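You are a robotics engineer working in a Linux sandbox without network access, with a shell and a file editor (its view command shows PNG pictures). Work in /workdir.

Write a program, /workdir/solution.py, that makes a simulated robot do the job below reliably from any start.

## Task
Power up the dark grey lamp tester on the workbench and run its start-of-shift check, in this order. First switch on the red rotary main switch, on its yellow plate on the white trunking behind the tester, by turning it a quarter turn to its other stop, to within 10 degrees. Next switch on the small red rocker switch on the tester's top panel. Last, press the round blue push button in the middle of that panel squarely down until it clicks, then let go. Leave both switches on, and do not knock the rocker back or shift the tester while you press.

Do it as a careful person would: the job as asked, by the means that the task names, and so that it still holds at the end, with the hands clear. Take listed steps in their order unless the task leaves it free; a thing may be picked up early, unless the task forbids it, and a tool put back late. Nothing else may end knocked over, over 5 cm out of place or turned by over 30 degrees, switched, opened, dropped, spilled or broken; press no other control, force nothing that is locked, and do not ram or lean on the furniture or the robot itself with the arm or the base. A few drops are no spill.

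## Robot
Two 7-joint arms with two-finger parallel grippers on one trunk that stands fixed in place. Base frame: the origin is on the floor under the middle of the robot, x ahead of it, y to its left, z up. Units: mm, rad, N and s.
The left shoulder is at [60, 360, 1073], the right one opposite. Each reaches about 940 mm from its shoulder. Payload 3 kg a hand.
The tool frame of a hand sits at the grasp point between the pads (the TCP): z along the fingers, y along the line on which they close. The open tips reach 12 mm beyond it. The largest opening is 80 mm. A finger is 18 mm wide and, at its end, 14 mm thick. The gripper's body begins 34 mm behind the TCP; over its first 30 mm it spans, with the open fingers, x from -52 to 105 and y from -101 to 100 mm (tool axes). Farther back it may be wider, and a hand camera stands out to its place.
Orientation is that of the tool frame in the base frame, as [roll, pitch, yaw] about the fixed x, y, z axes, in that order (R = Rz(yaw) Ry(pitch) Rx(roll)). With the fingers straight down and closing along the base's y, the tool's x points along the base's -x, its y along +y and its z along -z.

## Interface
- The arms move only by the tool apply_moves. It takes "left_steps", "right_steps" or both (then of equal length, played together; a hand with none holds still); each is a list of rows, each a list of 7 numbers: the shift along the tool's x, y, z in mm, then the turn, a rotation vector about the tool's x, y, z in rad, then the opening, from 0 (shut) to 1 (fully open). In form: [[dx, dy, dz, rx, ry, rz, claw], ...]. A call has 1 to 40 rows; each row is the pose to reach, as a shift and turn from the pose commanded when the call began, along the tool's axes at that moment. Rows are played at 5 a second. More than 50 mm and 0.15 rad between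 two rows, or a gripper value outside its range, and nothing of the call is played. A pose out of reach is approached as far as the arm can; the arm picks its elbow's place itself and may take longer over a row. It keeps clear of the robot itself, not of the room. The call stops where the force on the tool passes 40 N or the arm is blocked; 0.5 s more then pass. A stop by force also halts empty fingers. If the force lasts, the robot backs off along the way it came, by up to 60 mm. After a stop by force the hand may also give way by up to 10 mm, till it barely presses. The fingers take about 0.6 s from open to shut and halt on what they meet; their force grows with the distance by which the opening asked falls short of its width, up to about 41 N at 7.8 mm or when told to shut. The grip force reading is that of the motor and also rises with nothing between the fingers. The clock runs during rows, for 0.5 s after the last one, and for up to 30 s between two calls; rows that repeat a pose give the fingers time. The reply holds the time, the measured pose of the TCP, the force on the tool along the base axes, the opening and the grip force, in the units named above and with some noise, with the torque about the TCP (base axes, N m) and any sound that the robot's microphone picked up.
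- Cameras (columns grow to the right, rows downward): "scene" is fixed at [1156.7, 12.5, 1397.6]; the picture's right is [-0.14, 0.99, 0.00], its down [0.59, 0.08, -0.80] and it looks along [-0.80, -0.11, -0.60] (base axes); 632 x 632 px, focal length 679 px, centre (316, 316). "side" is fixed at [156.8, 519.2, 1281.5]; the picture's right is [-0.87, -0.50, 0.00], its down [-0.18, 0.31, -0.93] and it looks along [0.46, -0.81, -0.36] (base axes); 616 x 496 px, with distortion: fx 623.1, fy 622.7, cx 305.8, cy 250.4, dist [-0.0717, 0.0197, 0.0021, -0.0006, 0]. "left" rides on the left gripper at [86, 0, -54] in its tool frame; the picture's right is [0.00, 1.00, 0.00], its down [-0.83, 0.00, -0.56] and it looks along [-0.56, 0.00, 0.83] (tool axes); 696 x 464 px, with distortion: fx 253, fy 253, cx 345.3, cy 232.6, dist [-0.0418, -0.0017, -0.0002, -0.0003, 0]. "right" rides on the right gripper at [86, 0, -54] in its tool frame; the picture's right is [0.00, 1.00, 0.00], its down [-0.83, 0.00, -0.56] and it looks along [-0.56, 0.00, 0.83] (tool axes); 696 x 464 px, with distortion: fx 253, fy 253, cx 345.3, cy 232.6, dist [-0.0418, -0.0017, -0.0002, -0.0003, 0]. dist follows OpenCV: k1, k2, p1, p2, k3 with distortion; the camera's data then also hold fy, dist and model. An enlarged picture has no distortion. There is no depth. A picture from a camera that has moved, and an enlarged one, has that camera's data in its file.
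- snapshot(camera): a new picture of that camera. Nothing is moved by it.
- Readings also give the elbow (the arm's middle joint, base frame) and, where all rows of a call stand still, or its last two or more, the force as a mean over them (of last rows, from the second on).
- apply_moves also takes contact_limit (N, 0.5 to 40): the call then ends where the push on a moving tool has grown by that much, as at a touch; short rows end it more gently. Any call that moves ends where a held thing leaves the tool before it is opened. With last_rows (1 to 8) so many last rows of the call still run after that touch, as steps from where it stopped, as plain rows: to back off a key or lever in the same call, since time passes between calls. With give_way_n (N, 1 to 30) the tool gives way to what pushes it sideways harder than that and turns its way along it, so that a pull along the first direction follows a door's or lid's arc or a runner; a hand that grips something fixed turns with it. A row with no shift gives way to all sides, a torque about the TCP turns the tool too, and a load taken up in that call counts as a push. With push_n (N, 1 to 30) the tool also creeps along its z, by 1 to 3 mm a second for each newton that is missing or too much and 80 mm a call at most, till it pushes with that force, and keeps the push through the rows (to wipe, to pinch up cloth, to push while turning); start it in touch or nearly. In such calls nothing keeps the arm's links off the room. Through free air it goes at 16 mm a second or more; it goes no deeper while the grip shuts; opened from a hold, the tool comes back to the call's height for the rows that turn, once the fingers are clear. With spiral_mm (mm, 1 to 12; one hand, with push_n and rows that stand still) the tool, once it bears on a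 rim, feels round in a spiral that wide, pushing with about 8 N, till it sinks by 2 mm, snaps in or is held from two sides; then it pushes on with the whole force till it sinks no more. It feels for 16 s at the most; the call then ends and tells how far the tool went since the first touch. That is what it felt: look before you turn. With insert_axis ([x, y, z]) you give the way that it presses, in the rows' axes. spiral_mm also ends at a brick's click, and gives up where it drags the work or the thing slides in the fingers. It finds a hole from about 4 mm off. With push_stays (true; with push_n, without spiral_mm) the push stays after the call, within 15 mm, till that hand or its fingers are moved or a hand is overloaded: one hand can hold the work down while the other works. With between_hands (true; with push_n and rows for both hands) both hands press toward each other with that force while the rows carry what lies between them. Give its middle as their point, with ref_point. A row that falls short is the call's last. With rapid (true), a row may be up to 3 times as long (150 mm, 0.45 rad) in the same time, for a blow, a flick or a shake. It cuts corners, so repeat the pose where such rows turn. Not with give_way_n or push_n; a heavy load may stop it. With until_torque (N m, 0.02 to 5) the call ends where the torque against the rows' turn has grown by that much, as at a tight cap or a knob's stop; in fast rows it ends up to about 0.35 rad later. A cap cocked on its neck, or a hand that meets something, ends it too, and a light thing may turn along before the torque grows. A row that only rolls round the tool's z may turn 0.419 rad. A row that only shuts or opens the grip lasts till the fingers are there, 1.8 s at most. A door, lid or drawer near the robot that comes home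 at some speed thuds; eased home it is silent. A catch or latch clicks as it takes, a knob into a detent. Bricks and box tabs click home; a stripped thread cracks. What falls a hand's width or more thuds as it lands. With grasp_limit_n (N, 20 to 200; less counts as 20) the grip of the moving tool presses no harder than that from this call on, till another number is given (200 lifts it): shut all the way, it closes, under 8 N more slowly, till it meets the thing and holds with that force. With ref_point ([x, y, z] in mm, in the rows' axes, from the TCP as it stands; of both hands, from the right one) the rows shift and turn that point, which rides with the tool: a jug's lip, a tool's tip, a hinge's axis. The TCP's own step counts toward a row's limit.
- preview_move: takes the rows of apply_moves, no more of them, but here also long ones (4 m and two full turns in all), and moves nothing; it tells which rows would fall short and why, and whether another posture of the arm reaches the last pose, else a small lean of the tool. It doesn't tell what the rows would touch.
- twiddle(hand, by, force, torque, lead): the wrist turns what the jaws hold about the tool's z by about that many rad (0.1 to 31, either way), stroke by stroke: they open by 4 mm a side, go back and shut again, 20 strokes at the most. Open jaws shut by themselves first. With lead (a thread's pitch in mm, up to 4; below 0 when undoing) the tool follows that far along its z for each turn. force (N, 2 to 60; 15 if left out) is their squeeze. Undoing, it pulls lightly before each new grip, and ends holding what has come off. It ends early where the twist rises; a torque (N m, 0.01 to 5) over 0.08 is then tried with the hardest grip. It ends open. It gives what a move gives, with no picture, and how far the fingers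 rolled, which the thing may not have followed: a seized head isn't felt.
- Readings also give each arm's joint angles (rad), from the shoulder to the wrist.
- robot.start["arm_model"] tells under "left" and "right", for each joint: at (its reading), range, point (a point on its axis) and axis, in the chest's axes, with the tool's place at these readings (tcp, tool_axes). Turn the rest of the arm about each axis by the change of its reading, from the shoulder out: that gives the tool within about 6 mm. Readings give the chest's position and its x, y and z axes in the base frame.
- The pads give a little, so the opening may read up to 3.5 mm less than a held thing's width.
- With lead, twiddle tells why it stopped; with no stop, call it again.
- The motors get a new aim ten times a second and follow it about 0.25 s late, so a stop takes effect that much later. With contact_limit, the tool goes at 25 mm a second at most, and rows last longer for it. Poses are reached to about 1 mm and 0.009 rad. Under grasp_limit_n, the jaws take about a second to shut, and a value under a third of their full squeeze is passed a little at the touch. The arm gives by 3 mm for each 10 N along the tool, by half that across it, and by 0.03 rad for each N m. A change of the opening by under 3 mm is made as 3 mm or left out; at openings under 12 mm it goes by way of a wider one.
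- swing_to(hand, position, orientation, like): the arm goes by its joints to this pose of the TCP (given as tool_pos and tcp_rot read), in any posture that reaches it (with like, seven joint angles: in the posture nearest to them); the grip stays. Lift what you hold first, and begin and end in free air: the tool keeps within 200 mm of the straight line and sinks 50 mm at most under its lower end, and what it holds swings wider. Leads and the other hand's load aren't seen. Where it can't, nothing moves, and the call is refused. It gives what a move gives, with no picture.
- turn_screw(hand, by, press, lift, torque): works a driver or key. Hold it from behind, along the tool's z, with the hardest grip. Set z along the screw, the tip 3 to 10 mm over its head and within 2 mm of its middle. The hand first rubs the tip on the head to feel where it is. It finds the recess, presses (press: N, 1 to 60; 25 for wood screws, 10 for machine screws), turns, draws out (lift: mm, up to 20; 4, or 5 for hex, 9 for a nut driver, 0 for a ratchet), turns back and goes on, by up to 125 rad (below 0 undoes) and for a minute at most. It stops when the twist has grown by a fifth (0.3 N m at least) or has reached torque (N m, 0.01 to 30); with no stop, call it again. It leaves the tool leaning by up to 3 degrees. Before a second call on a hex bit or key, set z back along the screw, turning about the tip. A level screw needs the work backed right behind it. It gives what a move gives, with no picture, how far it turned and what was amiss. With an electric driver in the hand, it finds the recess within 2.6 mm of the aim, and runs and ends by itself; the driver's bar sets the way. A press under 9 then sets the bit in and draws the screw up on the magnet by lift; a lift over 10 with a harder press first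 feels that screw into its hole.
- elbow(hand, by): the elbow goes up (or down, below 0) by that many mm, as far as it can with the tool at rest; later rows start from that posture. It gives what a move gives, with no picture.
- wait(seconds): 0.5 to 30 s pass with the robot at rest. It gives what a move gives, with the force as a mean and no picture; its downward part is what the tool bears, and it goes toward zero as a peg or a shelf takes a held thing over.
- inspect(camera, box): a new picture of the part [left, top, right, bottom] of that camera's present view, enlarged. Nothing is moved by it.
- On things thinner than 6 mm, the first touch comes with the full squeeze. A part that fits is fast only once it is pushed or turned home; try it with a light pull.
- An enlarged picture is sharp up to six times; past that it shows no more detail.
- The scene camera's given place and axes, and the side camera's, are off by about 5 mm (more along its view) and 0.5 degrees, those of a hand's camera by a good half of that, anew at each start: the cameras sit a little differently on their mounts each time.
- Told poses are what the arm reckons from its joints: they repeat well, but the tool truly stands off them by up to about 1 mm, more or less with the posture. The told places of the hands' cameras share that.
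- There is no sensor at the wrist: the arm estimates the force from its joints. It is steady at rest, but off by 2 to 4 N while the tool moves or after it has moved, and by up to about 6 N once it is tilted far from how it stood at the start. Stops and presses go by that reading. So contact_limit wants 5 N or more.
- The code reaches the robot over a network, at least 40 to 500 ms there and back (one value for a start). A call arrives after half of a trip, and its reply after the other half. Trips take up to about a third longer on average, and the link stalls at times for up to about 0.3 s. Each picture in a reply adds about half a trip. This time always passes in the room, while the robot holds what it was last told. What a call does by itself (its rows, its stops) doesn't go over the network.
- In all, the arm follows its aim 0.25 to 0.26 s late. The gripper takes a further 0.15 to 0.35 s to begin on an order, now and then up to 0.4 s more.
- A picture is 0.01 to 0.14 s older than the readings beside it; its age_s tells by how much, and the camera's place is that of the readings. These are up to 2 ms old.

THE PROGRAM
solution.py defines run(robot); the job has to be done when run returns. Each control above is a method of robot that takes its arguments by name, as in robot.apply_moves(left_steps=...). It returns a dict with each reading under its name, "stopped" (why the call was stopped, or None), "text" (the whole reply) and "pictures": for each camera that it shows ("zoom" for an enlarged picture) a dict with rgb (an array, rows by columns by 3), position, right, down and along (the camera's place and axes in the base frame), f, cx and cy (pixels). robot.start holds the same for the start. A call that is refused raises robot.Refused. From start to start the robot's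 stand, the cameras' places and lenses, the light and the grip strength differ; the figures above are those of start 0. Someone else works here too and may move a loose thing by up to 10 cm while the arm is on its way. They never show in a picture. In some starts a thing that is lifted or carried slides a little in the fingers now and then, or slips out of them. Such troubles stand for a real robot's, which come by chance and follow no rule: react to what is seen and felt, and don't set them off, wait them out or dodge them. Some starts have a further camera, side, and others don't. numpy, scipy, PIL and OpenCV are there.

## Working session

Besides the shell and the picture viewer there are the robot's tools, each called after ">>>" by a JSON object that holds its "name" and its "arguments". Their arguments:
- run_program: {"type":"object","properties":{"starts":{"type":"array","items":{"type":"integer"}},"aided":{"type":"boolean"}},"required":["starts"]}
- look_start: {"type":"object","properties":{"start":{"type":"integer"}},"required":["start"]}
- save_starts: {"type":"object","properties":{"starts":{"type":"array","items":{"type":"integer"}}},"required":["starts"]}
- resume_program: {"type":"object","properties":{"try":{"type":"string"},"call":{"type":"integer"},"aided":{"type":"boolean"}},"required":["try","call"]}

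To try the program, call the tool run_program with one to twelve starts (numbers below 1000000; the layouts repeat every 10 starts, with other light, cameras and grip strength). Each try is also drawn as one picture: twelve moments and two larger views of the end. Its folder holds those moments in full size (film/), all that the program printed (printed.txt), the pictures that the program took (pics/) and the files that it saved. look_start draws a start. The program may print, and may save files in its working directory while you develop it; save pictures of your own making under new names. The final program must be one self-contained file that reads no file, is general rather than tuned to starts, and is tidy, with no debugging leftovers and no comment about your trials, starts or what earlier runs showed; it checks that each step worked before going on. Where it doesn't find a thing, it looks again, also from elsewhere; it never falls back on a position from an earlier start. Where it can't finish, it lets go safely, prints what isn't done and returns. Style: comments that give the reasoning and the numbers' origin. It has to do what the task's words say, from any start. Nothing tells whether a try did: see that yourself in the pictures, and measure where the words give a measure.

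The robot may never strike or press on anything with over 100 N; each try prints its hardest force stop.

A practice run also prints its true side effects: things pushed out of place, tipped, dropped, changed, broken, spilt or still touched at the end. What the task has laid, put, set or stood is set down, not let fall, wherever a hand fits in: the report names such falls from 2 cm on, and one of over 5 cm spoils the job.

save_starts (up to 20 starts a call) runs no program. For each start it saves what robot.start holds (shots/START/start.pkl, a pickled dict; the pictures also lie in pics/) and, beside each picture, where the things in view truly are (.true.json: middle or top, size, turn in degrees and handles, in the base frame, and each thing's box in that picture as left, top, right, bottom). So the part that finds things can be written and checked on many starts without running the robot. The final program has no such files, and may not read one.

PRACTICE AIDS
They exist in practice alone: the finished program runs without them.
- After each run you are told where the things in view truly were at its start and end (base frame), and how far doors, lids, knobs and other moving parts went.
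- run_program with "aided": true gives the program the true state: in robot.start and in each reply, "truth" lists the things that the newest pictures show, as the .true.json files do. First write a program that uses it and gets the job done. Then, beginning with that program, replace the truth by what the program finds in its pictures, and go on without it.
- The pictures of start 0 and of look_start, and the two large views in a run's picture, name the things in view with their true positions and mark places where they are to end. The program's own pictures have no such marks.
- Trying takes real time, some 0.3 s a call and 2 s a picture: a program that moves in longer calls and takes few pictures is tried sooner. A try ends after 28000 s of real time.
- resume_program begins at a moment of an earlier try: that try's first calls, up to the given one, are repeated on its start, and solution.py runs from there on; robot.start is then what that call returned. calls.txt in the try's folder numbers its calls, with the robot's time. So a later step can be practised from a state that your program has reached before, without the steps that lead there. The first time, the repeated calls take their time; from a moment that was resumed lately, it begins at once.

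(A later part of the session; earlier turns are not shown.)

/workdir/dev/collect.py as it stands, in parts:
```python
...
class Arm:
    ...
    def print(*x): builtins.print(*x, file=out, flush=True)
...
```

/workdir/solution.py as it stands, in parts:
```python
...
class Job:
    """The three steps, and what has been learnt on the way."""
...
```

```bash
cd /workdir; ls; cat solution.py
```

```text
dev
pics
runs
shots
solution.py
start0
"""Power up the lamp tester and run its check: main switch, rocker, test button.

The main switch and the tester are found by colour in the overview pictures and
triangulated.  One hand then hovers over each and fits the outlines of its parts
in close pictures, which gives their place and the state of the switch.  Every
control is worked under a force or torque limit and looked at again afterwards.

Units: mm, rad, N.  The fingers always point down.  A yaw is a turn about the
vertical, anticlockwise from above; at yaw 0 the fingers close along the base's y.
"""
from itertools import combinations, product

import cv2
import numpy as np
from scipy.optimize import least_squares
from scipy.spatial.transform import Rotation

UP = np.array([0.0, 0.0, 1.0])
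QUARTER_TURN = np.pi / 2

# The gripper and its camera, from the robot's description.
FINGERS_DOWN = np.diag([-1.0, 1.0, -1.0])       # the tool's axes at yaw 0
FULL_OPENING = 80.0
TIP_LENGTH = 12.0                               # fingertips beyond the TCP
FINGER_WIDTH = 18.0                             # along the tool's x
UP_IN_CAMERA = np.array([0.0, 0.56, -0.83])     # with the fingers down

# Measured sizes of the main switch; heights are above its plate.
PLATE_SIDE = 46.0
DISC_RADIUS, DISC_TOP = 14.5, 6.5
BAR_LENGTH, BAR_WIDTH, BAR_TOP = 33.0, 8.0, 22.0

# Measured sizes of the tester's controls.  Its frame lies midway between them,
# level with the button's top; x points to the rocker's "I" end, which stands up
# while the tester is off.
BUTTON_TOP = np.array([2.0, 22.5, 0.0])
BUTTON_RADIUS, BUTTON_HEIGHT = 10.7, 6.5
ROCKER_PIVOT = np.array([-2.0, -22.5, -8.3])
ROCKER_LENGTH, ROCKER_WIDTH, ROCKER_TOP = 17.0, 13.0, 3.0
ROCKER_TILT = np.radians(12)                    # each way from level


class Trouble(Exception):
    """The job cannot go on."""


def about_y(angle):
    return Rotation.from_rotvec([0, angle, 0]).as_matrix()


def about_z(angle):
    return Rotation.from_rotvec([0, 0, angle]).as_matrix()


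def wrap(angle, period):
    """The angle less whole periods, as near to zero as that gets it."""
    return (angle + period / 2) % period - period / 2


def rms(values):
    return np.sqrt(np.mean(np.square(values)))


# ------------------------------------------------------------------ colours

# Hue range (degrees) and least saturation.  The grey panel has a blue hue at a
# saturation of about 0.2, so blue needs more; a sheen thins red down to 0.3.
COLOURS = {"red": (-25, 22, 0.28), "yellow": (28, 65, 0.40), "blue": (208, 245, 0.38)}


def to_hsv(rgb):
    """Hue, saturation and value, with the colour cast of the light greys taken out."""
    image = cv2.GaussianBlur(rgb.astype(np.float32), (0, 0), 0.7)
    high, low = image.max(axis=2), image.min(axis=2)
    grey = (high - low < 0.33 * high) & (high > 40) & (high < 245)
    if grey.sum() > 500:
        light = image[grey & (high >= np.percentile(high[grey], 60))]
        image /= np.median(light / light.mean(axis=1, keepdims=True), axis=0)
    return cv2.cvtColor(image, cv2.COLOR_RGB2HSV)


def hull(points):
    return cv2.convexHull(points.astype(np.float32))[:, 0]


def middle(outline):
    moments = cv2.moments(outline)
    return np.array([moments["m10"], moments["m01"]]) / moments["m00"]


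def span(outline):
    return 2 * cv2.minEnclosingCircle(outline)[1]


def patches(hsv, colour):
    """Outlines of a colour's patches; convex, so marks and glints on them don't matter."""
    first, last, least = COLOURS[colour]
    hue, saturation, value = cv2.split(hsv)
    mask = ((hue - first) % 360 <= last - first) & (saturation > least)
    mask &= saturation * value > 14             # in near black, colour is only grain
    contours, _ = cv2.findContours(mask.astype(np.uint8), cv2.RETR_EXTERNAL,
                                   cv2.CHAIN_APPROX_SIMPLE)
    outlines = [hull(contour[:, 0]) for contour in contours]
    return [outline for outline in outlines if cv2.contourArea(outline) >= 8]


# ------------------------------------------------------------------ the two things

def ring(radius, height):
    angles = np.linspace(0, 2 * np.pi, 48, endpoint=False)
    return np.array([(radius * np.cos(a), radius * np.sin(a), height) for a in angles])


def block(length, width, bottom, top, bevel):
    """The corners of a block whose upright and upper edges are bevelled."""
    x, y = length / 2, width / 2
    corner = np.array([(x - bevel, y, bottom), (x, y - bevel, bottom),
                       (x - bevel, y, top - bevel), (x, y - bevel, top - bevel),
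                       (x - bevel, y - bevel, top)])
    return np.vstack([corner * (sx, sy, 1) for sx, sy in product((-1, 1), repeat=2)])


class MainSwitch:
    """The red knob on its yellow plate.  Pose: x, y, z, the plate's yaw, the bar's yaw."""

    name = "the main switch"
    size = PLATE_SIDE * np.sqrt(2)              # across the first of its shapes
    # Where fits start from: the plate repeats every 90 degrees, the bar every 180.
    first_angles = np.radians(list(product((0, 45), (0, 45, 90, 135))))
    lever_range = np.inf
    plate = block(PLATE_SIDE, PLATE_SIDE, 0, 0, 0)
    knob = np.vstack([ring(DISC_RADIUS, 1.7), ring(DISC_RADIUS, DISC_TOP),
                      block(BAR_LENGTH, BAR_WIDTH, DISC_TOP, BAR_TOP, 1.3)])

    @classmethod
    def shapes(cls, pose):
        return [cls.plate @ about_z(pose[3]).T + pose[:3], cls.knob @ about_z(pose[4]).T + pose[:3]]

    @staticmethod
    def sightings(hsv):
        """Outlines [plate, knob] of each red patch that has a small yellow one round it."""
        yellows, found = patches(hsv, "yellow"), []
        for knob in patches(hsv, "red"):
            spot, width = middle(knob), span(knob)
            # The knob may cut the plate into pieces, all within 1.6 of its widths.
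            pieces = [piece for piece in yellows if span(piece) > 0.25 * width
                      and np.linalg.norm(piece - spot, axis=1).max() < 1.6 * width]
            if not pieces:
                continue
            plate = hull(np.vstack(pieces))
            on_plate = cv2.pointPolygonTest(plate, spot.tolist(), True) > -0.1 * width
            # Seen square on, the plate has three times the knob's area; aslant, less.
            if on_plate and 0.8 < cv2.contourArea(plate) / cv2.contourArea(knob) < 4:
                found.append([plate, knob])
        return found


class Tester:
    """The tester's button and rocker.  Pose: x, y, z, its yaw, the rocker's tilt (on: > 0)."""

    name = "the tester"
    size = 2 * BUTTON_RADIUS
    first_angles = np.radians([(yaw, 0) for yaw in range(-135, 181, 45)])
    lever_range = 2 * ROCKER_TILT               # or a rocker upside down would fit too
    button = BUTTON_TOP + np.vstack([ring(BUTTON_RADIUS, -BUTTON_HEIGHT),
                                     ring(BUTTON_RADIUS, -1.4), ring(BUTTON_RADIUS - 1.4, 0)])
    rocker = block(ROCKER_LENGTH, ROCKER_WIDTH, -0.3, ROCKER_TOP, 0.7)

    @staticmethod
    def to_base(pose, points):
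        return points @ about_z(pose[3]).T + pose[:3]

    @classmethod
    def shapes(cls, pose):
        rocker = cls.rocker @ about_y(pose[4]).T + ROCKER_PIVOT
        return [cls.to_base(pose, cls.button), cls.to_base(pose, rocker)]

    @staticmethod
    def sightings(hsv):
        """Outlines [button, rocker] of each blue patch with a smaller red one beside it."""
        found = []
        for button, rocker in product(patches(hsv, "blue"), patches(hsv, "red")):
            # Seen square on, they are 2.1 buttons apart, the rocker has 0.6 of the
            # button's area, and 0.58 of the way across there is bare panel.
            apart = np.linalg.norm(middle(rocker) - middle(button)) / span(button)
            areas = cv2.contourArea(rocker) / cv2.contourArea(button)
            column, row = np.round(0.42 * middle(button) + 0.58 * middle(rocker)).astype(int)
            grey_between = hsv[row, column, 1] < 0.38
            if 0.5 < apart < 3.2 and 0.12 < areas < 1.5 and grey_between:
                found.append([button, rocker])
        return found


# ------------------------------------------------------------------ rough place

def camera_axes(picture):
    return np.array([picture["right"], picture["down"], picture["along"]])


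def directions(picture, pixels):
    """Unit vectors, in the base frame, from the camera through these pixels."""
    focal = [picture["f"], picture.get("fy", picture["f"])]
    flat = (pixels.astype(float) - [picture["cx"], picture["cy"]]) / focal
    if "dist" in picture:
        flat = cv2.undistortPoints(flat[:, None], np.eye(3), np.array(picture["dist"], float))[:, 0]
    vectors = np.column_stack([flat, np.ones(len(flat))]) @ camera_axes(picture)
    return vectors / np.linalg.norm(vectors, axis=1, keepdims=True)


def rays(thing, pictures):
    """For each sighting: the camera's place, the direction, and the distance by its size."""
    found = []
    for picture in pictures:
        for outlines in thing.sightings(to_hsv(picture["rgb"])):
            direction = directions(picture, np.array([middle(o) for o in outlines])).sum(axis=0)
            rim = directions(picture, outlines[0])
            angular_size = np.linalg.norm(rim[:, None] - rim, axis=2).max()
            found.append((np.array(picture["position"]), direction / np.linalg.norm(direction),
                          thing.size / angular_size))
    return found


def nearest_point(some_rays):
    across = [np.eye(3) - np.outer(direction, direction) for _, direction, _ in some_rays]
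    return np.linalg.solve(sum(across), sum(a @ ray[0] for a, ray in zip(across, some_rays)))


def triangulate(all_rays):
    """The point that most rays agree on, or None."""

    def agrees(ray, point):
        origin, direction, distance = ray
        along = (point - origin) @ direction
        # A camera may be off by 5 mm and 0.5 degrees: allow twice that.  The size is
        # only a rough check, since blur and a slanting view change it.
        return (np.linalg.norm(point - origin - along * direction) < 10 + 0.017 * along
                and 0.6 < along / distance < 1.5)

    best = []
    for pair in combinations(all_rays, 2):
        if np.linalg.norm(np.cross(pair[0][1], pair[1][1])) < 0.3:
            continue                            # too near to parallel to give a depth
        point = nearest_point(pair)
        if all(agrees(ray, point) for ray in pair):
            best = max(best, [ray for ray in all_rays if agrees(ray, point)], key=len)
    return nearest_point(best) if best else None


# ------------------------------------------------------------------ exact place

ALL_ROUND = np.array([(np.cos(a), np.sin(a)) for a in np.arange(32) * np.pi / 16]).T

# How far a hand camera may sit from where it says: shift and turn in its own axes.
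CAMERA_SPREAD = np.array([3.0, 3.0, 4.0, 0.005, 0.005, 0.005])
# Reflections blur an outline by up to half a millimetre; a misfit of twice that
# means a hidden part, another object, or a thing that was moved between views.
WORST_MISFIT = 0.9


def project(points, picture, camera_error):
    """Pixels of base-frame points in an enlarged (undistorted) picture."""
    local = (points - picture["position"]) @ camera_axes(picture).T - camera_error[:3]
    local = local @ Rotation.from_rotvec(camera_error[3:]).as_matrix()
    return picture["f"] * local[:, :2] / local[:, 2:] + [picture["cx"], picture["cy"]]


def misfit(shape, outline, picture, camera_error):
    """By how many mm the shape reaches beyond the outline, in directions all round."""
    mm_per_pixel = np.linalg.norm(shape.mean(axis=0) - picture["position"]) / picture["f"]
    reach = (project(shape, picture, camera_error) @ ALL_ROUND).max(axis=0)
    return (reach - (outline @ ALL_ROUND).max(axis=0)) * mm_per_pixel


def fit(thing, views, pose, camera_error, calibrate=False):
    """Fit the pose to views (picture, outlines); returns pose, camera error, worst misfit.

    With calibrate, the camera's error is fitted too.  It turns with the hand while
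    the thing stays, so views from several yaws tell the two apart, but for height.
    """

    def unpack(x):
        return x[:5], x[5:] * CAMERA_SPREAD if calibrate else camera_error

    def misfits(x):
        trial_pose, trial_error = unpack(x)
        shapes = thing.shapes(trial_pose)
        return [misfit(shape, outline, picture, trial_error) for picture, outlines in views
                for shape, outline in zip(shapes, outlines)]

    first = np.append(pose, camera_error / CAMERA_SPREAD) if calibrate else pose
    limits = np.full(len(first), np.inf)
    limits[4] = thing.lever_range
    # The camera's error counts as a misfit too, which keeps it as small as the views allow.
    best = least_squares(lambda x: np.concatenate([*misfits(x), x[5:]]), first,
                         bounds=(-limits, limits), x_scale="jac", max_nfev=40).x
    return *unpack(best), max(map(rms, misfits(best)))


def recognise(thing, picture, near, camera_error):
    """The sighting that best has the thing's shape, as (pose, outlines), or None."""
    best, least = None, WORST_MISFIT
    for outlines, angles in product(thing.sightings(to_hsv(picture["rgb"])), thing.first_angles):
        pose, _, worst = fit(thing, [(picture, outlines)], np.append(near, angles), camera_error)
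        if worst < least:
            best, least = (pose, outlines), worst
    return best


# ------------------------------------------------------------------ moving a hand

class Hand:
    """One arm, moved to base-frame places with the fingers down."""

    def __init__(self, robot, side):
        self.robot, self.side = robot, side
        self.reading = robot.start
        self.home = self.position
        self.outward = 1 if side == "left" else -1
        self.opening = min(self.reading[f"{side}_opening"], FULL_OPENING)
        self.yaw = 0.0
        self.follow_yaw()

    @property
    def position(self):
        return np.array(self.reading[f"{self.side}_tool_pos"], float)

    @property
    def axes(self):
        return Rotation.from_euler("xyz", self.reading[f"{self.side}_tcp_rot"]).as_matrix()

    def follow_yaw(self):
        """Count the yaw on past half a turn, so that the wrist is never wound up."""
        closing_line = self.axes[:, 1]
        self.yaw += wrap(np.arctan2(-closing_line[0], closing_line[1]) - self.yaw, 2 * np.pi)

    def stretch(self, place):
        """How far the place is from this arm's shoulder, on the level."""
        start = self.robot.start
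        shoulder = np.add(start["chest position"], start["arm_model"][self.side]["point"][0])
        return np.linalg.norm((place - shoulder)[:2])

    def play(self, rows, **limits):
        """Play rows of shift and turn at the present opening; True if the call was stopped."""
        steps = [[*map(float, row), self.opening / FULL_OPENING] for row in rows]
        self.reading = self.robot.apply_moves(**{f"{self.side}_steps": steps}, **limits)
        self.follow_yaw()
        return bool(self.reading["stopped"])

    def heard_click(self):
        return "click" in str(self.reading.get("heard"))

    def line(self, position, yaw, step):
        """Rows along a straight line; the last is repeated so that the arm comes to rest."""
        shift = self.axes.T @ (position - self.position)
        turn = Rotation.from_matrix(self.axes.T @ about_z(yaw) @ FINGERS_DOWN).as_rotvec()
        count = int(max(np.linalg.norm(shift) / step, np.linalg.norm(turn) / 0.12)) + 1
        return [np.append(shift, turn) * min(k / count, 1) for k in range(1, count + 2)]

    def move(self, position, yaw=None):
        """Go straight through free air, at 35 mm and 0.12 rad a row (50 and 0.15 may be)."""
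        yaw = self.yaw if yaw is None else yaw
        if abs(yaw - self.yaw) > 2.5:           # one call would take the short way round
            self.move((self.position + position) / 2, (self.yaw + yaw) / 2)
        if self.play(self.line(position, yaw, 35)):
            raise Trouble(f"the {self.side} arm was stopped on its way: {self.reading['stopped']}")
        if np.linalg.norm(self.position - position) > 8:
            raise Trouble(f"the {self.side} arm does not reach {np.round(position)}")

    def travel(self, position, yaw):
        """As move, but a long way starts by rising or ends by sinking, to pass over things."""
        if np.linalg.norm((position - self.position)[:2]) > 60:
            climb = np.clip(position[2] - self.position[2], -100, 100)
            if climb > 0:
                self.move(self.position + climb * UP)
            else:
                self.move(position - climb * UP, yaw)
        self.move(position, yaw)

    def push_down(self, position, yaw, force):
        """Sink toward the position; True if that force was met first.

        At 1.2 mm a row the hand runs on by 1.5 mm in the 0.25 s that a stop takes,
        which adds 5 N.
        """
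        return self.play(self.line(position, yaw, 1.2), contact_limit=force)

    def set_opening(self, opening):
        """Move the fingers and wait for them: up to 0.75 s to begin and 0.6 s on the way."""
        self.opening = opening
        self.play(np.zeros((5, 6)))
        return self.reading[f"{self.side}_opening"]

    def twist(self, angle, torque):
        """Change the yaw on the spot, slowly over the first and last 0.2 rad: stops lie there."""
        size, turned, rows = abs(angle), 0.0, []
        while turned < size:
            turned = min(size, turned + (0.08 if 0.2 <= turned < size - 0.25 else 0.02))
            rows.append([0, 0, 0, 0, 0, -np.sign(angle) * turned])      # the tool's z is down
        self.play(rows[:40], until_torque=torque)

    def yaw_along(self, direction, turn=0.0):
        """The gripper is alike after half a turn: the nearest such yaw that leaves the
        wrist room for the turn to follow."""
        clockwise, anticlockwise = self.reading.get(
            f"{self.side} joints allow a turn about the tool's z of", (np.pi, -np.pi))
        lowest, highest = self.yaw - clockwise, self.yaw - anticlockwise
        nearest = self.yaw + wrap(direction - self.yaw, np.pi)
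        return min((nearest, nearest + np.pi, nearest - np.pi),
                   key=lambda yaw: max(0, lowest - yaw - min(turn, 0), yaw + max(turn, 0) - highest))

    def close_picture(self, half_height):
        """The middle of this hand's view, enlarged; half_height in pixels of the whole view."""
        whole = self.robot.start["pictures"][self.side]
        x, y, half_width = whole["cx"], whole["cy"], 1.5 * half_height
        box = [round(edge) for edge in (x - half_width, y - half_height,
                                        x + half_width, y + half_height)]
        return self.robot.inspect(camera=self.side, box=box)["pictures"]["zoom"]


# ------------------------------------------------------------------ the job

# The hand camera's axis crosses the tool's 74 mm beyond the TCP, so from this height
# a thing lies in the middle of the picture, and the tips clear the knob by 46 mm.
LOOK_HEIGHT = 80.0
# Yaws to look from.  Those past the number needed are spares, should a glint spoil a view.
CALIBRATION_YAWS, CALIBRATION_VIEWS = np.radians([60, -60, 0, 30, -30]), 3
LOOK_YAWS, LOOK_VIEWS = np.radians([-45, 0, 45, -20, 20]), 2
# Until something has been touched, heights may be off by 2.5 times the camera's spread.
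HEIGHT_SLACK = 10.0
# 7 mm free on each side of the bar, yet the tips still come down on the disc.
AROUND_BAR = BAR_WIDTH + 14


class Job:
    """The three steps, and what has been learnt on the way."""

    def __init__(self, robot):
        self.robot = robot
        self.left_to_do = ["switch on the main switch", "switch on the rocker",
                           "press the test button"]
        self.camera_error = np.zeros(6)
        self.calibrated = False
        pictures = robot.start["pictures"].values()
        self.places = {thing: triangulate(rays(thing, pictures)) for thing in (MainSwitch, Tester)}
        # One hand does it all, so one calibration serves: the one that stretches less.
        known = [place for place in self.places.values() if place is not None]
        self.hand, self.idle_hand = sorted(
            (Hand(robot, "left"), Hand(robot, "right")),
            key=lambda hand: max(map(hand.stretch, known), default=0))

    def make_room(self):
        """The idle hand draws back in front of its own shoulder, out of the other's way."""
        idle = self.idle_hand
        x, y, z = idle.position
        idle.move(np.array([min(x, 450), idle.outward * max(idle.outward * y, 400), z]))

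    def withdraw(self):
        self.hand.move(self.hand.position + 40 * UP)
        self.hand.travel(self.hand.home, 0.0)

    # -------------------------------------------------------------- looking

    def search(self, thing):
        """Look afresh with every camera, the hand at several places as high as it began."""
        found = []
        for x, y in ((480, 150), (480, -50), (600, 50), (350, 50)):
            self.hand.travel(np.array([x, self.hand.outward * y, self.hand.home[2]]), 0.0)
            found += rays(thing, (self.robot.snapshot(camera=name)["pictures"][name]
                                  for name in self.robot.start["pictures"]))
            place = triangulate(found)
            if place is not None:
                return place
        raise Trouble(f"{thing.name} is nowhere to be seen")

    def look_closely(self, thing, place):
        """The thing's pose from close views that agree with each other, or None."""
        calibrate = not self.calibrated
        yaws, needed = (CALIBRATION_YAWS, CALIBRATION_VIEWS) if calibrate else (LOOK_YAWS, LOOK_VIEWS)
        views = []
        for yaw in yaws:
            self.hand.travel(place + LOOK_HEIGHT * UP, yaw)
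            picture = self.hand.close_picture(90)       # takes in 50 mm round the place
            seen = recognise(thing, picture, place, self.camera_error)
            if seen is None:
                continue
            pose, outlines = seen
            place = pose[:3]
            views.append((picture, outlines))
            if len(views) >= needed:
                pose, error, worst = fit(thing, views[-needed:], pose, self.camera_error, calibrate)
                if worst < WORST_MISFIT:
                    self.camera_error, self.calibrated = error, True
                    return pose
        return None

    def measure(self, thing):
        """The thing's pose as it is now; if it has gone from its place, it is sought anew."""
        place = self.places[thing]
        for _ in range(3):
            pose = self.look_closely(thing, self.search(thing) if place is None else place)
            if pose is not None:
                self.places[thing] = pose[:3]
                return pose
            place = None
        raise Trouble(f"{thing.name} cannot be made out from close by")

    def tester_still_at(self, pose):
        """A last glance past the fingers, which may hide one of the two controls."""
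        picture = self.hand.close_picture(130)
        hsv = to_hsv(picture["rgb"])
        # A misfit of 1.8 mm is a shift of 2.5 mm, which the rocker still forgives.
        return any(rms(misfit(shape, outline, picture, self.camera_error)) < 1.8
                   for shape, colour in zip(Tester.shapes(pose), ("blue", "red"))
                   for outline in patches(hsv, colour))

    # -------------------------------------------------------------- the main switch

    def turn_knob(self, pose, angle, torque):
        """Take the knob by its bar, turn it and let go; False if the bar was not got hold of."""
        hand = self.hand
        yaw = hand.yaw_along(pose[4], angle)
        on_disc = pose[:3] + (DISC_TOP + TIP_LENGTH) * UP
        above = on_disc + (BAR_TOP - DISC_TOP + HEIGHT_SLACK) * UP
        hand.opening = AROUND_BAR
        hand.move(on_disc + 60 * UP, yaw)
        hand.move(above, yaw)
        try:
            # 7 N lies safely above the 4 N by which the force reading errs in motion.
            touched = hand.push_down(on_disc - HEIGHT_SLACK * UP, yaw, 7)
            height_error = hand.position[2] - on_disc[2]
            if not touched or height_error > HEIGHT_SLACK:      # beside the knob, or on its bar
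                return False
            # The touch tells the one part of the camera's error that pictures cannot.
            self.camera_error[:3] += height_error * UP_IN_CAMERA
            hand.move(on_disc + (height_error + 2) * UP, yaw)   # just off the disc
            if abs(hand.set_opening(0.0) - BAR_WIDTH) > 4:      # the pads give up to 3.5 mm
                return False
            hand.twist(angle, torque)
            return True
        finally:
            hand.set_opening(AROUND_BAR)
            hand.move(above + 30 * UP)

    def switch_on_main(self):
        """Turn the knob to its other stop, and see in pictures how far it went."""
        pose = self.measure(MainSwitch)
        off_yaw, turned = pose[4], 0.0
        way = -1                                # such switches go on clockwise, as a rule
        # The torque reading wanders by 0.3 N m; a stiff knob gets a little more later.
        for torque in (0.6, 0.6, 0.9, 0.9):
            # Two degrees over take up the arm's give, so that the stop is reached.
            held = self.turn_knob(pose, way * (QUARTER_TURN - turned + np.radians(2)), torque)
            pose = self.measure(MainSwitch)
            # The bar is alike after half a turn: read its turn between -45 and 135 degrees.
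            turned = wrap(way * (pose[4] - off_yaw) - np.pi / 4, np.pi) + np.pi / 4
            if abs(turned - QUARTER_TURN) < np.radians(5):      # half of what is allowed
                print(f"Main switch on: turned by {np.degrees(turned):.0f} degrees.")
                self.left_to_do.pop(0)
                return
            if held and turned < np.radians(10):                # it rests on the stop that way
                way, turned = -way, -turned
        raise Trouble(f"the main switch turned by only {np.degrees(turned):.0f} degrees")

    # -------------------------------------------------------------- the tester

    def press(self, pose, spot):
        """Press straight down on a spot of the tester with shut fingers; True if it clicked."""
        hand = self.hand
        yaw = hand.yaw_along(pose[3])
        touching = Tester.to_base(pose, spot) + TIP_LENGTH * UP
        hand.move(touching + 50 * UP, yaw)
        hand.move(touching + 12 * UP, yaw)
        try:
            if not self.tester_still_at(pose):
                return False
            # Both controls bottom out within 4 mm.  Press harder only if no click came.
            for force in (10, 20, 30):
                met = hand.push_down(touching - (4 + HEIGHT_SLACK) * UP, yaw, force)
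                if hand.heard_click() or not met:
                    break
            return hand.heard_click()
        finally:
            hand.move(touching + 50 * UP, yaw)

    def run_tester(self):
        """Rocker, then button, with a new look before and after each press."""
        # The fingers are longer than the rocker, so they stand off toward the "I" end
        # with their edge 3.5 mm past the pivot: about halfway along the raised half.
        raised_end = ROCKER_TOP + ROCKER_LENGTH / 2 * np.sin(ROCKER_TILT)
        rocker_spot = ROCKER_PIVOT + [3.5 + FINGER_WIDTH / 2, 0, raised_end]
        self.hand.opening = 0.0                 # they shut on the way over
        pressed_at = None
        for _ in range(8):                      # three rounds do it, the rest are retries
            pose = self.measure(Tester)
            if pose[4] < 0:
                self.left_to_do = ["switch on the rocker", "press the test button"]
                pressed_at = None               # a test without power does not count
                self.press(pose, rocker_spot)
            elif pressed_at is None:
                self.left_to_do = ["press the test button"]
                if self.press(pose, BUTTON_TOP):
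                    pressed_at = pose[:3]
            else:
                shift = np.linalg.norm((pose[:3] - pressed_at)[:2])
                print(f"Rocker on, test button clicked and let go; "
                      f"the tester stands {shift:.1f} mm from where it stood before that.")
                self.left_to_do = []
                return
        raise Trouble("the tester's controls do not answer to pressing")


def run(robot):
    job = Job(robot)
    try:
        job.make_room()
        job.switch_on_main()
        job.run_tester()
    except (Trouble, robot.Refused) as trouble:
        print(f"Stopped: {trouble}.  Not done: {', '.join(job.left_to_do)}.")
    try:
        job.withdraw()
    except (Trouble, robot.Refused) as trouble:
        print(f"The hand could not go all the way back: {trouble}.")
```

>>> {"name": "run_program", "arguments": {"starts": [0]}}

```text
start 0: the program ran to its end; ended at 80 s after 46 calls; force stops 0; side effects: none; picture: runs/008_start0/film.png
truly, at the start (base frame, mm): red main switch middle [741.0, 25.0, 781.0], turned to 0.0 degrees (shut 0.0, open 90.0); tester switch middle [563.0, -150.0, 814.0], turned to -12.0 degrees (shut -12.0, open 12.0); blue test button middle [567.0, -105.0, 816.0], slid to -0.0 (shut 0.0, open 4.0); black screw middle [550.0, 152.0, 766.0], turned 109.0 degrees; blue parts tray middle [585.0, 165.0, 774.0], turned -90.0 degrees; black screw middle [580.0, 180.0, 766.0], turned -142.0 degrees; black screw middle [580.0, 152.0, 766.0], turned -33.0 degrees; black screw middle [610.0, 152.0, 766.0], turned -176.0 degrees; black screw middle [610.0, 180.0, 766.0], turned 75.0 degrees; yellow parts tray middle [585.0, 65.0, 774.0], turned -90.0 degrees; driver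 start lever middle [647.0, 507.0, 927.0], turned to -0.0 degrees (shut 0.0, open 4.0); electric screwdriver middle [633.0, 520.0, 944.0], turned -95.0 degrees; lamp tester middle [575.0, -100.0, 789.0], turned -90.0 degrees; tester cord middle [669.0, -79.0, 772.0]
truly, at the end (base frame, mm): red main switch middle [741.0, 25.0, 781.0], turned to 90.0 degrees (shut 0.0, open 90.0); tester switch middle [563.0, -150.0, 814.0], turned to 12.0 degrees (shut -12.0, open 12.0); blue test button middle [567.0, -105.0, 816.0], slid to -0.0 (shut 0.0, open 4.0); black screw middle [550.0, 152.0, 766.0], turned 109.0 degrees; blue parts tray middle [585.0, 165.0, 774.0], turned -90.0 degrees; black screw middle [580.0, 180.0, 766.0], turned -142.0 degrees; black screw middle [580.0, 152.0, 766.0], turned -33.0 degrees; black screw middle [610.0, 152.0, 766.0], turned -176.0 degrees; black screw middle [610.0, 180.0, 766.0], turned 75.0 degrees; yellow parts tray middle [585.0, 65.0, 774.0], turned -90.0 degrees; driver start lever middle [647.0, 507.0, 927.0], turned to -0.0 degrees (shut 0.0, open 4.0); electric screwdriver middle [633.0, 520.0, 944.0], turned -95.0 degrees; lamp tester middle [575.0, -100.0, 789.0], turned -90.0 degrees; tester cord middle [669.0, -79.0, 772.0]
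truly, parts that move: red main switch turns from 0 (shut) to 90 (open) degrees: 0 at the start, 0 to 90 on the way, 90 at the end; tester switch turns from -12 (shut) to 12 (open) degrees: -12 at the start, -12 to 12 on the way, 12 at the end; blue test button slides from 0 (shut) to 4 (open) mm: -0 at the start, -0 to 2.6 on the way, -0 at the end; driver start lever turns from 0 (shut) to 4 (open) degrees: -0 at the start, -0 to -0 on the way, -0 at the end; feeder switch turns from -12 (shut) to 12 (open) degrees: -12 at the start, -12 to -12 on the way, -12 at the end; feeder speed knob turns from 0 (shut) to 180 (open) degrees: 0 at the start, 0 to 0 on the way, 0 at the end
Main switch on: turned by 90 degrees.
Rocker on, test button clicked and let go; the tester stands 0.1 mm from where it stood before that.
```

```bash
cd /workdir/runs/008_start0; ls . pics film; cat calls.txt | cut -c1-420
```

```text
.:
calls.txt
film
film.png
pics
printed.txt
solution.py

film:
00_0s.png
01_6s.png
02_13s.png
03_33s.png
04_39s.png
05_45s.png
06_51s.png
07_56s.png
08_63s.png
09_74s.png
10_80s.png
11_80s.png

pics:
000_left.json
000_left.png
000_right.json
000_right.png
000_scene.json
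000_scene.png
000_side.json
000_side.png
005_zoom.json
005_zoom.png
007_zoom.json
007_zoom.png
010_zoom.json
010_zoom.png
023_zoom.json
023_zoom.png
025_zoom.json
025_zoom.png
029_zoom.json
029_zoom.png
031_zoom.json
031_zoom.png
035_zoom.json
035_zoom.png
040_zoom.json
040_zoom.png
042_zoom.json
042_zoom.png
046_zoom.json
046_zoom.png
051_zoom.json
051_zoom.png
054_zoom.json
054_zoom.png
1 1.6 s apply_moves
2 4.3 s apply_moves
3 5.7 s apply_moves
4 5.8 s inspect
5 10.5 s apply_moves
6 10.6 s inspect
7 13.4 s apply_moves
8 13.5 s inspect
9 15.2 s apply_moves
10 16.3 s apply_moves
11 22.6 s apply_moves
12 23.7 s apply_moves
13 25.7 s apply_moves
14 33.5 s apply_moves
15 35.5 s apply_moves
16 36.8 s apply_moves
17 39.0 s apply_moves
18 39.1 s inspect
19 41.5 s apply_moves
20 41.7 s inspect
21 43.1 s apply_moves
22 45.3 s apply_moves
23 45.5 s inspect
24 47.9 s apply_moves
25 48.0 s inspect
26 49.3 s apply_moves
27 50.5 s apply_moves
28 50.7 s inspect
29 55.2 s apply_moves
30 56.4 s apply_moves
31 58.7 s apply_moves
32 58.8 s inspect
33 61.2 s apply_moves
34 61.4 s inspect
35 62.6 s apply_moves
36 63.8 s apply_moves
37 64.0 s inspect
38 68.4 s apply_moves
39 69.6 s apply_moves
40 71.8 s apply_moves
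41 72.0 s inspect
42 74.4 s apply_moves
43 74.6 s inspect
44 76.0 s apply_moves
45 77.4 s apply_moves
46 80.1 s apply_moves
```

View /workdir/runs/008_start0/film.png

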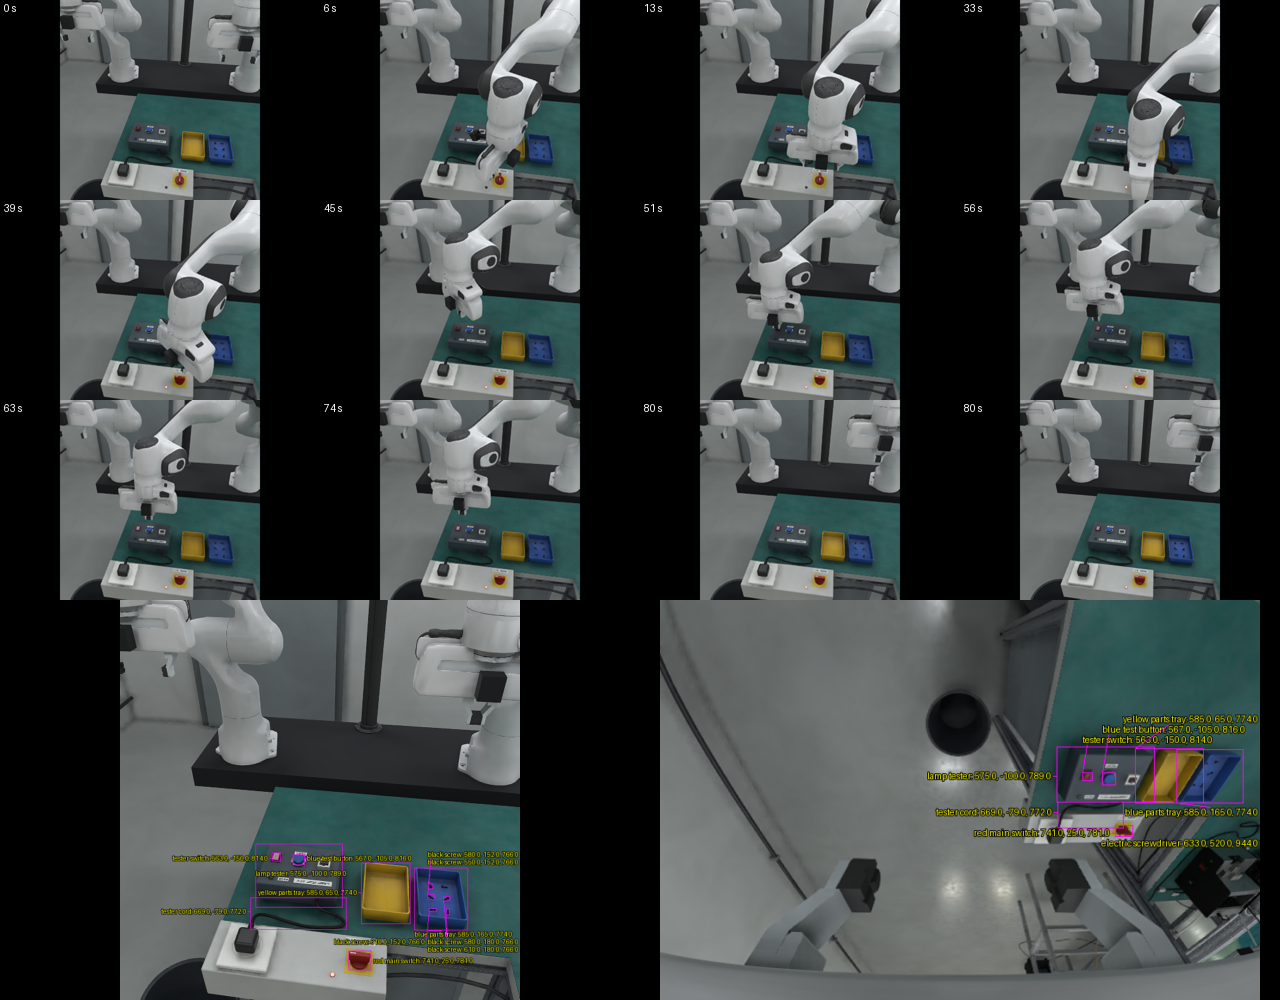

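```bash
cd /workdir; cp solution.py dev/main.py
cat > dev/tail_log.py <<'EOF'


# ---- development logging
_plain_run = run


class _Log:
    def __init__(self, robot):
        self._r = robot
        self.start = robot.start
        self.Refused = robot.Refused
        self.n = 0
        self.f = open("log.txt", "w")

    def __getattr__(self, name):
        fn = getattr(self._r, name)

        def call(**kw):
            rep = fn(**kw)
            self.n += 1
            if name == "apply_moves":
                s = "left" if "left_steps" in kw else "right"
                rows = kw[s + "_steps"]
                lim = {k: v for k, v in kw.items() if not k.endswith("_steps")}
                print(self.n, s[0], len(rows), np.round(rows[-1], 2).tolist(), lim, "->", rep.get("clock"), rep[s + "_tool_pos"],
                      np.round(np.degrees(rep[s + "_tcp_rot"]), 1).tolist(), "F", rep[s + "_force"], "M", rep[s + "_moment"], "op", rep[s + "_opening"],
                      rep.get("heard"), rep["stopped"], file=self.f)
            else:
                print(self.n, name, kw, file=self.f)
            self.f.flush()
            return rep
        return call


_measure = Job.measure


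def _m(self, thing):
    pose = _measure(self, thing)
    print("   pose", thing.__name__, np.round(pose[:3], 1), np.round(np.degrees(pose[3:]), 1), "cam", np.round(self.camera_error, 3).tolist(), file=self.robot.f)
    return pose


Job.measure = _m


def run(robot):
    _plain_run(_Log(robot))
EOF
cat dev/main.py dev/tail_log.py > solution.py
```

```text
(no output)
```

>>> {"name": "run_program", "arguments": {"starts": [0,1,2]}}

```text
start 0: the program ran to its end; ended at 80 s after 46 calls; force stops 0; side effects: none; picture: runs/009_start0/film.png
truly, at the start (base frame, mm): red main switch middle [741.0, 25.0, 781.0], turned to 0.0 degrees (shut 0.0, open 90.0); tester switch middle [563.0, -150.0, 814.0], turned to -12.0 degrees (shut -12.0, open 12.0); blue test button middle [567.0, -105.0, 816.0], slid to -0.0 (shut 0.0, open 4.0); black screw middle [550.0, 152.0, 766.0], turned 109.0 degrees; blue parts tray middle [585.0, 165.0, 774.0], turned -90.0 degrees; black screw middle [580.0, 180.0, 766.0], turned -142.0 degrees; black screw middle [580.0, 152.0, 766.0], turned -33.0 degrees; black screw middle [610.0, 152.0, 766.0], turned -176.0 degrees; black screw middle [610.0, 180.0, 766.0], turned 75.0 degrees; yellow parts tray middle [585.0, 65.0, 774.0], turned -90.0 degrees; driver start lever middle [647.0, 507.0, 927.0], turned to -0.0 degrees (shut 0.0, open 4.0); electric screwdriver middle [633.0, 520.0, 944.0], turned -95.0 degrees; lamp tester middle [575.0, -100.0, 789.0], turned -90.0 degrees; tester cord middle [669.0, -79.0, 772.0]
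truly, at the end (base frame, mm): red main switch middle [741.0, 25.0, 781.0], turned to 90.0 degrees (shut 0.0, open 90.0); tester switch middle [563.0, -150.0, 814.0], turned to 12.0 degrees (shut -12.0, open 12.0); blue test button middle [567.0, -105.0, 816.0], slid to -0.0 (shut 0.0, open 4.0); black screw middle [550.0, 152.0, 766.0], turned 109.0 degrees; blue parts tray middle [585.0, 165.0, 774.0], turned -90.0 degrees; black screw middle [580.0, 180.0, 766.0], turned -142.0 degrees; black screw middle [580.0, 152.0, 766.0], turned -33.0 degrees; black screw middle [610.0, 152.0, 766.0], turned -176.0 degrees; black screw middle [610.0, 180.0, 766.0], turned 75.0 degrees; yellow parts tray middle [585.0, 65.0, 774.0], turned -90.0 degrees; driver start lever middle [647.0, 507.0, 927.0], turned to -0.0 degrees (shut 0.0, open 4.0); electric screwdriver middle [633.0, 520.0, 944.0], turned -95.0 degrees; lamp tester middle [575.0, -100.0, 789.0], turned -90.0 degrees; tester cord middle [669.0, -79.0, 772.0]
truly, parts that move: red main switch turns from 0 (shut) to 90 (open) degrees: 0 at the start, 0 to 90 on the way, 90 at the end; tester switch turns from -12 (shut) to 12 (open) degrees: -12 at the start, -12 to 12 on the way, 12 at the end; blue test button slides from 0 (shut) to 4 (open) mm: -0 at the start, -0 to 2.6 on the way, -0 at the end; driver start lever turns from 0 (shut) to 4 (open) degrees: -0 at the start, -0 to -0 on the way, -0 at the end; feeder switch turns from -12 (shut) to 12 (open) degrees: -12 at the start, -12 to -12 on the way, -12 at the end; feeder speed knob turns from 0 (shut) to 180 (open) degrees: 0 at the start, 0 to 0 on the way, 0 at the end
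Main switch on: turned by 90 degrees.
Rocker on, test button clicked and let go; the tester stands 0.2 mm from where it stood before that.

start 1: the program ran to its end; ended at 82 s after 46 calls; force stops 0; side effects: none; picture: runs/009_start1/film.png
truly, at the start (base frame, mm): red main switch middle [741.0, 125.0, 781.0], turned to 0.0 degrees (shut 0.0, open 90.0); tester switch middle [563.0, -50.0, 814.0], turned to -12.0 degrees (shut -12.0, open 12.0); blue test button middle [567.0, -5.0, 816.0], slid to -0.0 (shut 0.0, open 4.0); driver start lever middle [647.0, 607.0, 927.0], turned to -0.0 degrees (shut 0.0, open 4.0); black screw middle [580.0, 280.0, 766.0], turned -142.0 degrees; blue parts tray middle [585.0, 265.0, 774.0], turned -90.0 degrees; black screw middle [610.0, 280.0, 766.0], turned 75.0 degrees; black screw middle [550.0, 280.0, 766.0], turned 0.0 degrees; black screw middle [580.0, 252.0, 766.0], turned -33.0 degrees; black screw middle [610.0, 252.0, 766.0], turned -176.0 degrees; black screw middle [550.0, 252.0, 766.0], turned 109.0 degrees; electric screwdriver middle [633.0, 620.0, 944.0], turned -95.0 degrees; yellow parts tray middle [585.0, 165.0, 774.0], turned -90.0 degrees; water bottle middle [955.0, 416.0, 1200.0], turned -128.0 degrees; lamp tester middle [575.0, 0.0, 789.0], turned -90.0 degrees; tester plug middle [742.0, -60.0, 785.0], turned -90.0 degrees
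truly, at the end (base frame, mm): red main switch middle [741.0, 125.0, 781.0], turned to 90.0 degrees (shut 0.0, open 90.0); tester switch middle [563.0, -50.0, 814.0], turned to 12.0 degrees (shut -12.0, open 12.0); blue test button middle [567.0, -5.0, 816.0], slid to -0.0 (shut 0.0, open 4.0); driver start lever middle [647.0, 607.0, 927.0], turned to -0.0 degrees (shut 0.0, open 4.0); black screw middle [580.0, 280.0, 766.0], turned -142.0 degrees; blue parts tray middle [585.0, 265.0, 774.0], turned -90.0 degrees; black screw middle [610.0, 280.0, 766.0], turned 75.0 degrees; black screw middle [550.0, 280.0, 766.0], turned 0.0 degrees; black screw middle [580.0, 252.0, 766.0], turned -33.0 degrees; black screw middle [610.0, 252.0, 766.0], turned -176.0 degrees; black screw middle [550.0, 252.0, 766.0], turned 109.0 degrees; electric screwdriver middle [633.0, 620.0, 944.0], turned -95.0 degrees; yellow parts tray middle [585.0, 165.0, 774.0], turned -90.0 degrees; water bottle middle [955.0, 416.0, 1200.0], turned -128.0 degrees; torque ring middle [632.0, 618.0, 834.0], turned to 90.0 degrees (shut 0.0, open 180.0); screwdriver cord middle [823.0, 483.0, 801.0]
truly, parts that move: red main switch turns from 0 (shut) to 90 (open) degrees: 0 at the start, 0 to 90 on the way, 90 at the end; tester switch turns from -12 (shut) to 12 (open) degrees: -12 at the start, -12 to 12 on the way, 12 at the end; blue test button slides from 0 (shut) to 4 (open) mm: -0 at the start, -0 to 2.6 on the way, -0 at the end; driver start lever turns from 0 (shut) to 4 (open) degrees: -0 at the start, -0 to -0 on the way, -0 at the end; torque ring turns from 0 (shut) to 180 (open) degrees: 90 at the start, 90 to 90 on the way, 90 at the end; feeder switch turns from -12 (shut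) to 12 (open) degrees: -12 at the start, -12 to -12 on the way, -12 at the end; feeder speed knob turns from 0 (shut) to 180 (open) degrees: 0 at the start, 0 to 0 on the way, 0 at the end
Main switch on: turned by 90 degrees.
Rocker on, test button clicked and let go; the tester stands 0.1 mm from where it stood before that.

start 2: the program ran to its end; ended at 78 s after 46 calls; force stops 0; side effects: none; picture: runs/009_start2/film.png
truly, at the start (base frame, mm): red main switch middle [741.0, 75.0, 781.0], turned to 0.0 degrees (shut 0.0, open 90.0); tester switch middle [563.0, -100.0, 814.0], turned to -12.0 degrees (shut -12.0, open 12.0); blue test button middle [567.0, -55.0, 816.0], slid to -0.0 (shut 0.0, open 4.0); black screw middle [550.0, 202.0, 766.0], turned 109.0 degrees; black screw middle [580.0, 202.0, 766.0], turned -33.0 degrees; yellow parts tray middle [585.0, 115.0, 774.0], turned -90.0 degrees; black screw middle [550.0, 230.0, 766.0], turned 0.0 degrees; blue parts tray middle [585.0, 215.0, 774.0], turned -90.0 degrees; black screw middle [580.0, 230.0, 766.0], turned -142.0 degrees; black screw middle [610.0, 202.0, 766.0], turned -176.0 degrees; black screw middle [610.0, 230.0, 766.0], turned 75.0 degrees; lamp tester middle [575.0, -50.0, 789.0], turned -90.0 degrees
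truly, at the end (base frame, mm): red main switch middle [741.0, 75.0, 781.0], turned to 90.0 degrees (shut 0.0, open 90.0); tester switch middle [563.0, -100.0, 814.0], turned to 12.0 degrees (shut -12.0, open 12.0); blue test button middle [567.0, -55.0, 816.0], slid to -0.0 (shut 0.0, open 4.0); black screw middle [550.0, 202.0, 766.0], turned 109.0 degrees; black screw middle [580.0, 202.0, 766.0], turned -33.0 degrees; yellow parts tray middle [585.0, 115.0, 774.0], turned -90.0 degrees; black screw middle [550.0, 230.0, 766.0], turned 0.0 degrees; blue parts tray middle [585.0, 215.0, 774.0], turned -90.0 degrees; black screw middle [580.0, 230.0, 766.0], turned -142.0 degrees; black screw middle [610.0, 202.0, 766.0], turned -176.0 degrees; black screw middle [610.0, 230.0, 766.0], turned 75.0 degrees; lamp tester middle [575.0, -50.0, 789.0], turned -90.0 degrees
truly, parts that move: red main switch turns from 0 (shut) to 90 (open) degrees: 0 at the start, 0 to 90 on the way, 90 at the end; tester switch turns from -12 (shut) to 12 (open) degrees: -12 at the start, -12 to 12 on the way, 12 at the end; blue test button slides from 0 (shut) to 4 (open) mm: -0 at the start, -0 to 2.9 on the way, -0 at the end; feeder speed knob turns from 0 (shut) to 180 (open) degrees: 0 at the start, 0 to 0 on the way, 0 at the end
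Main switch on: turned by 90 degrees.
Rocker on, test button clicked and let go; the tester stands 0.1 mm from where it stood before that.
```

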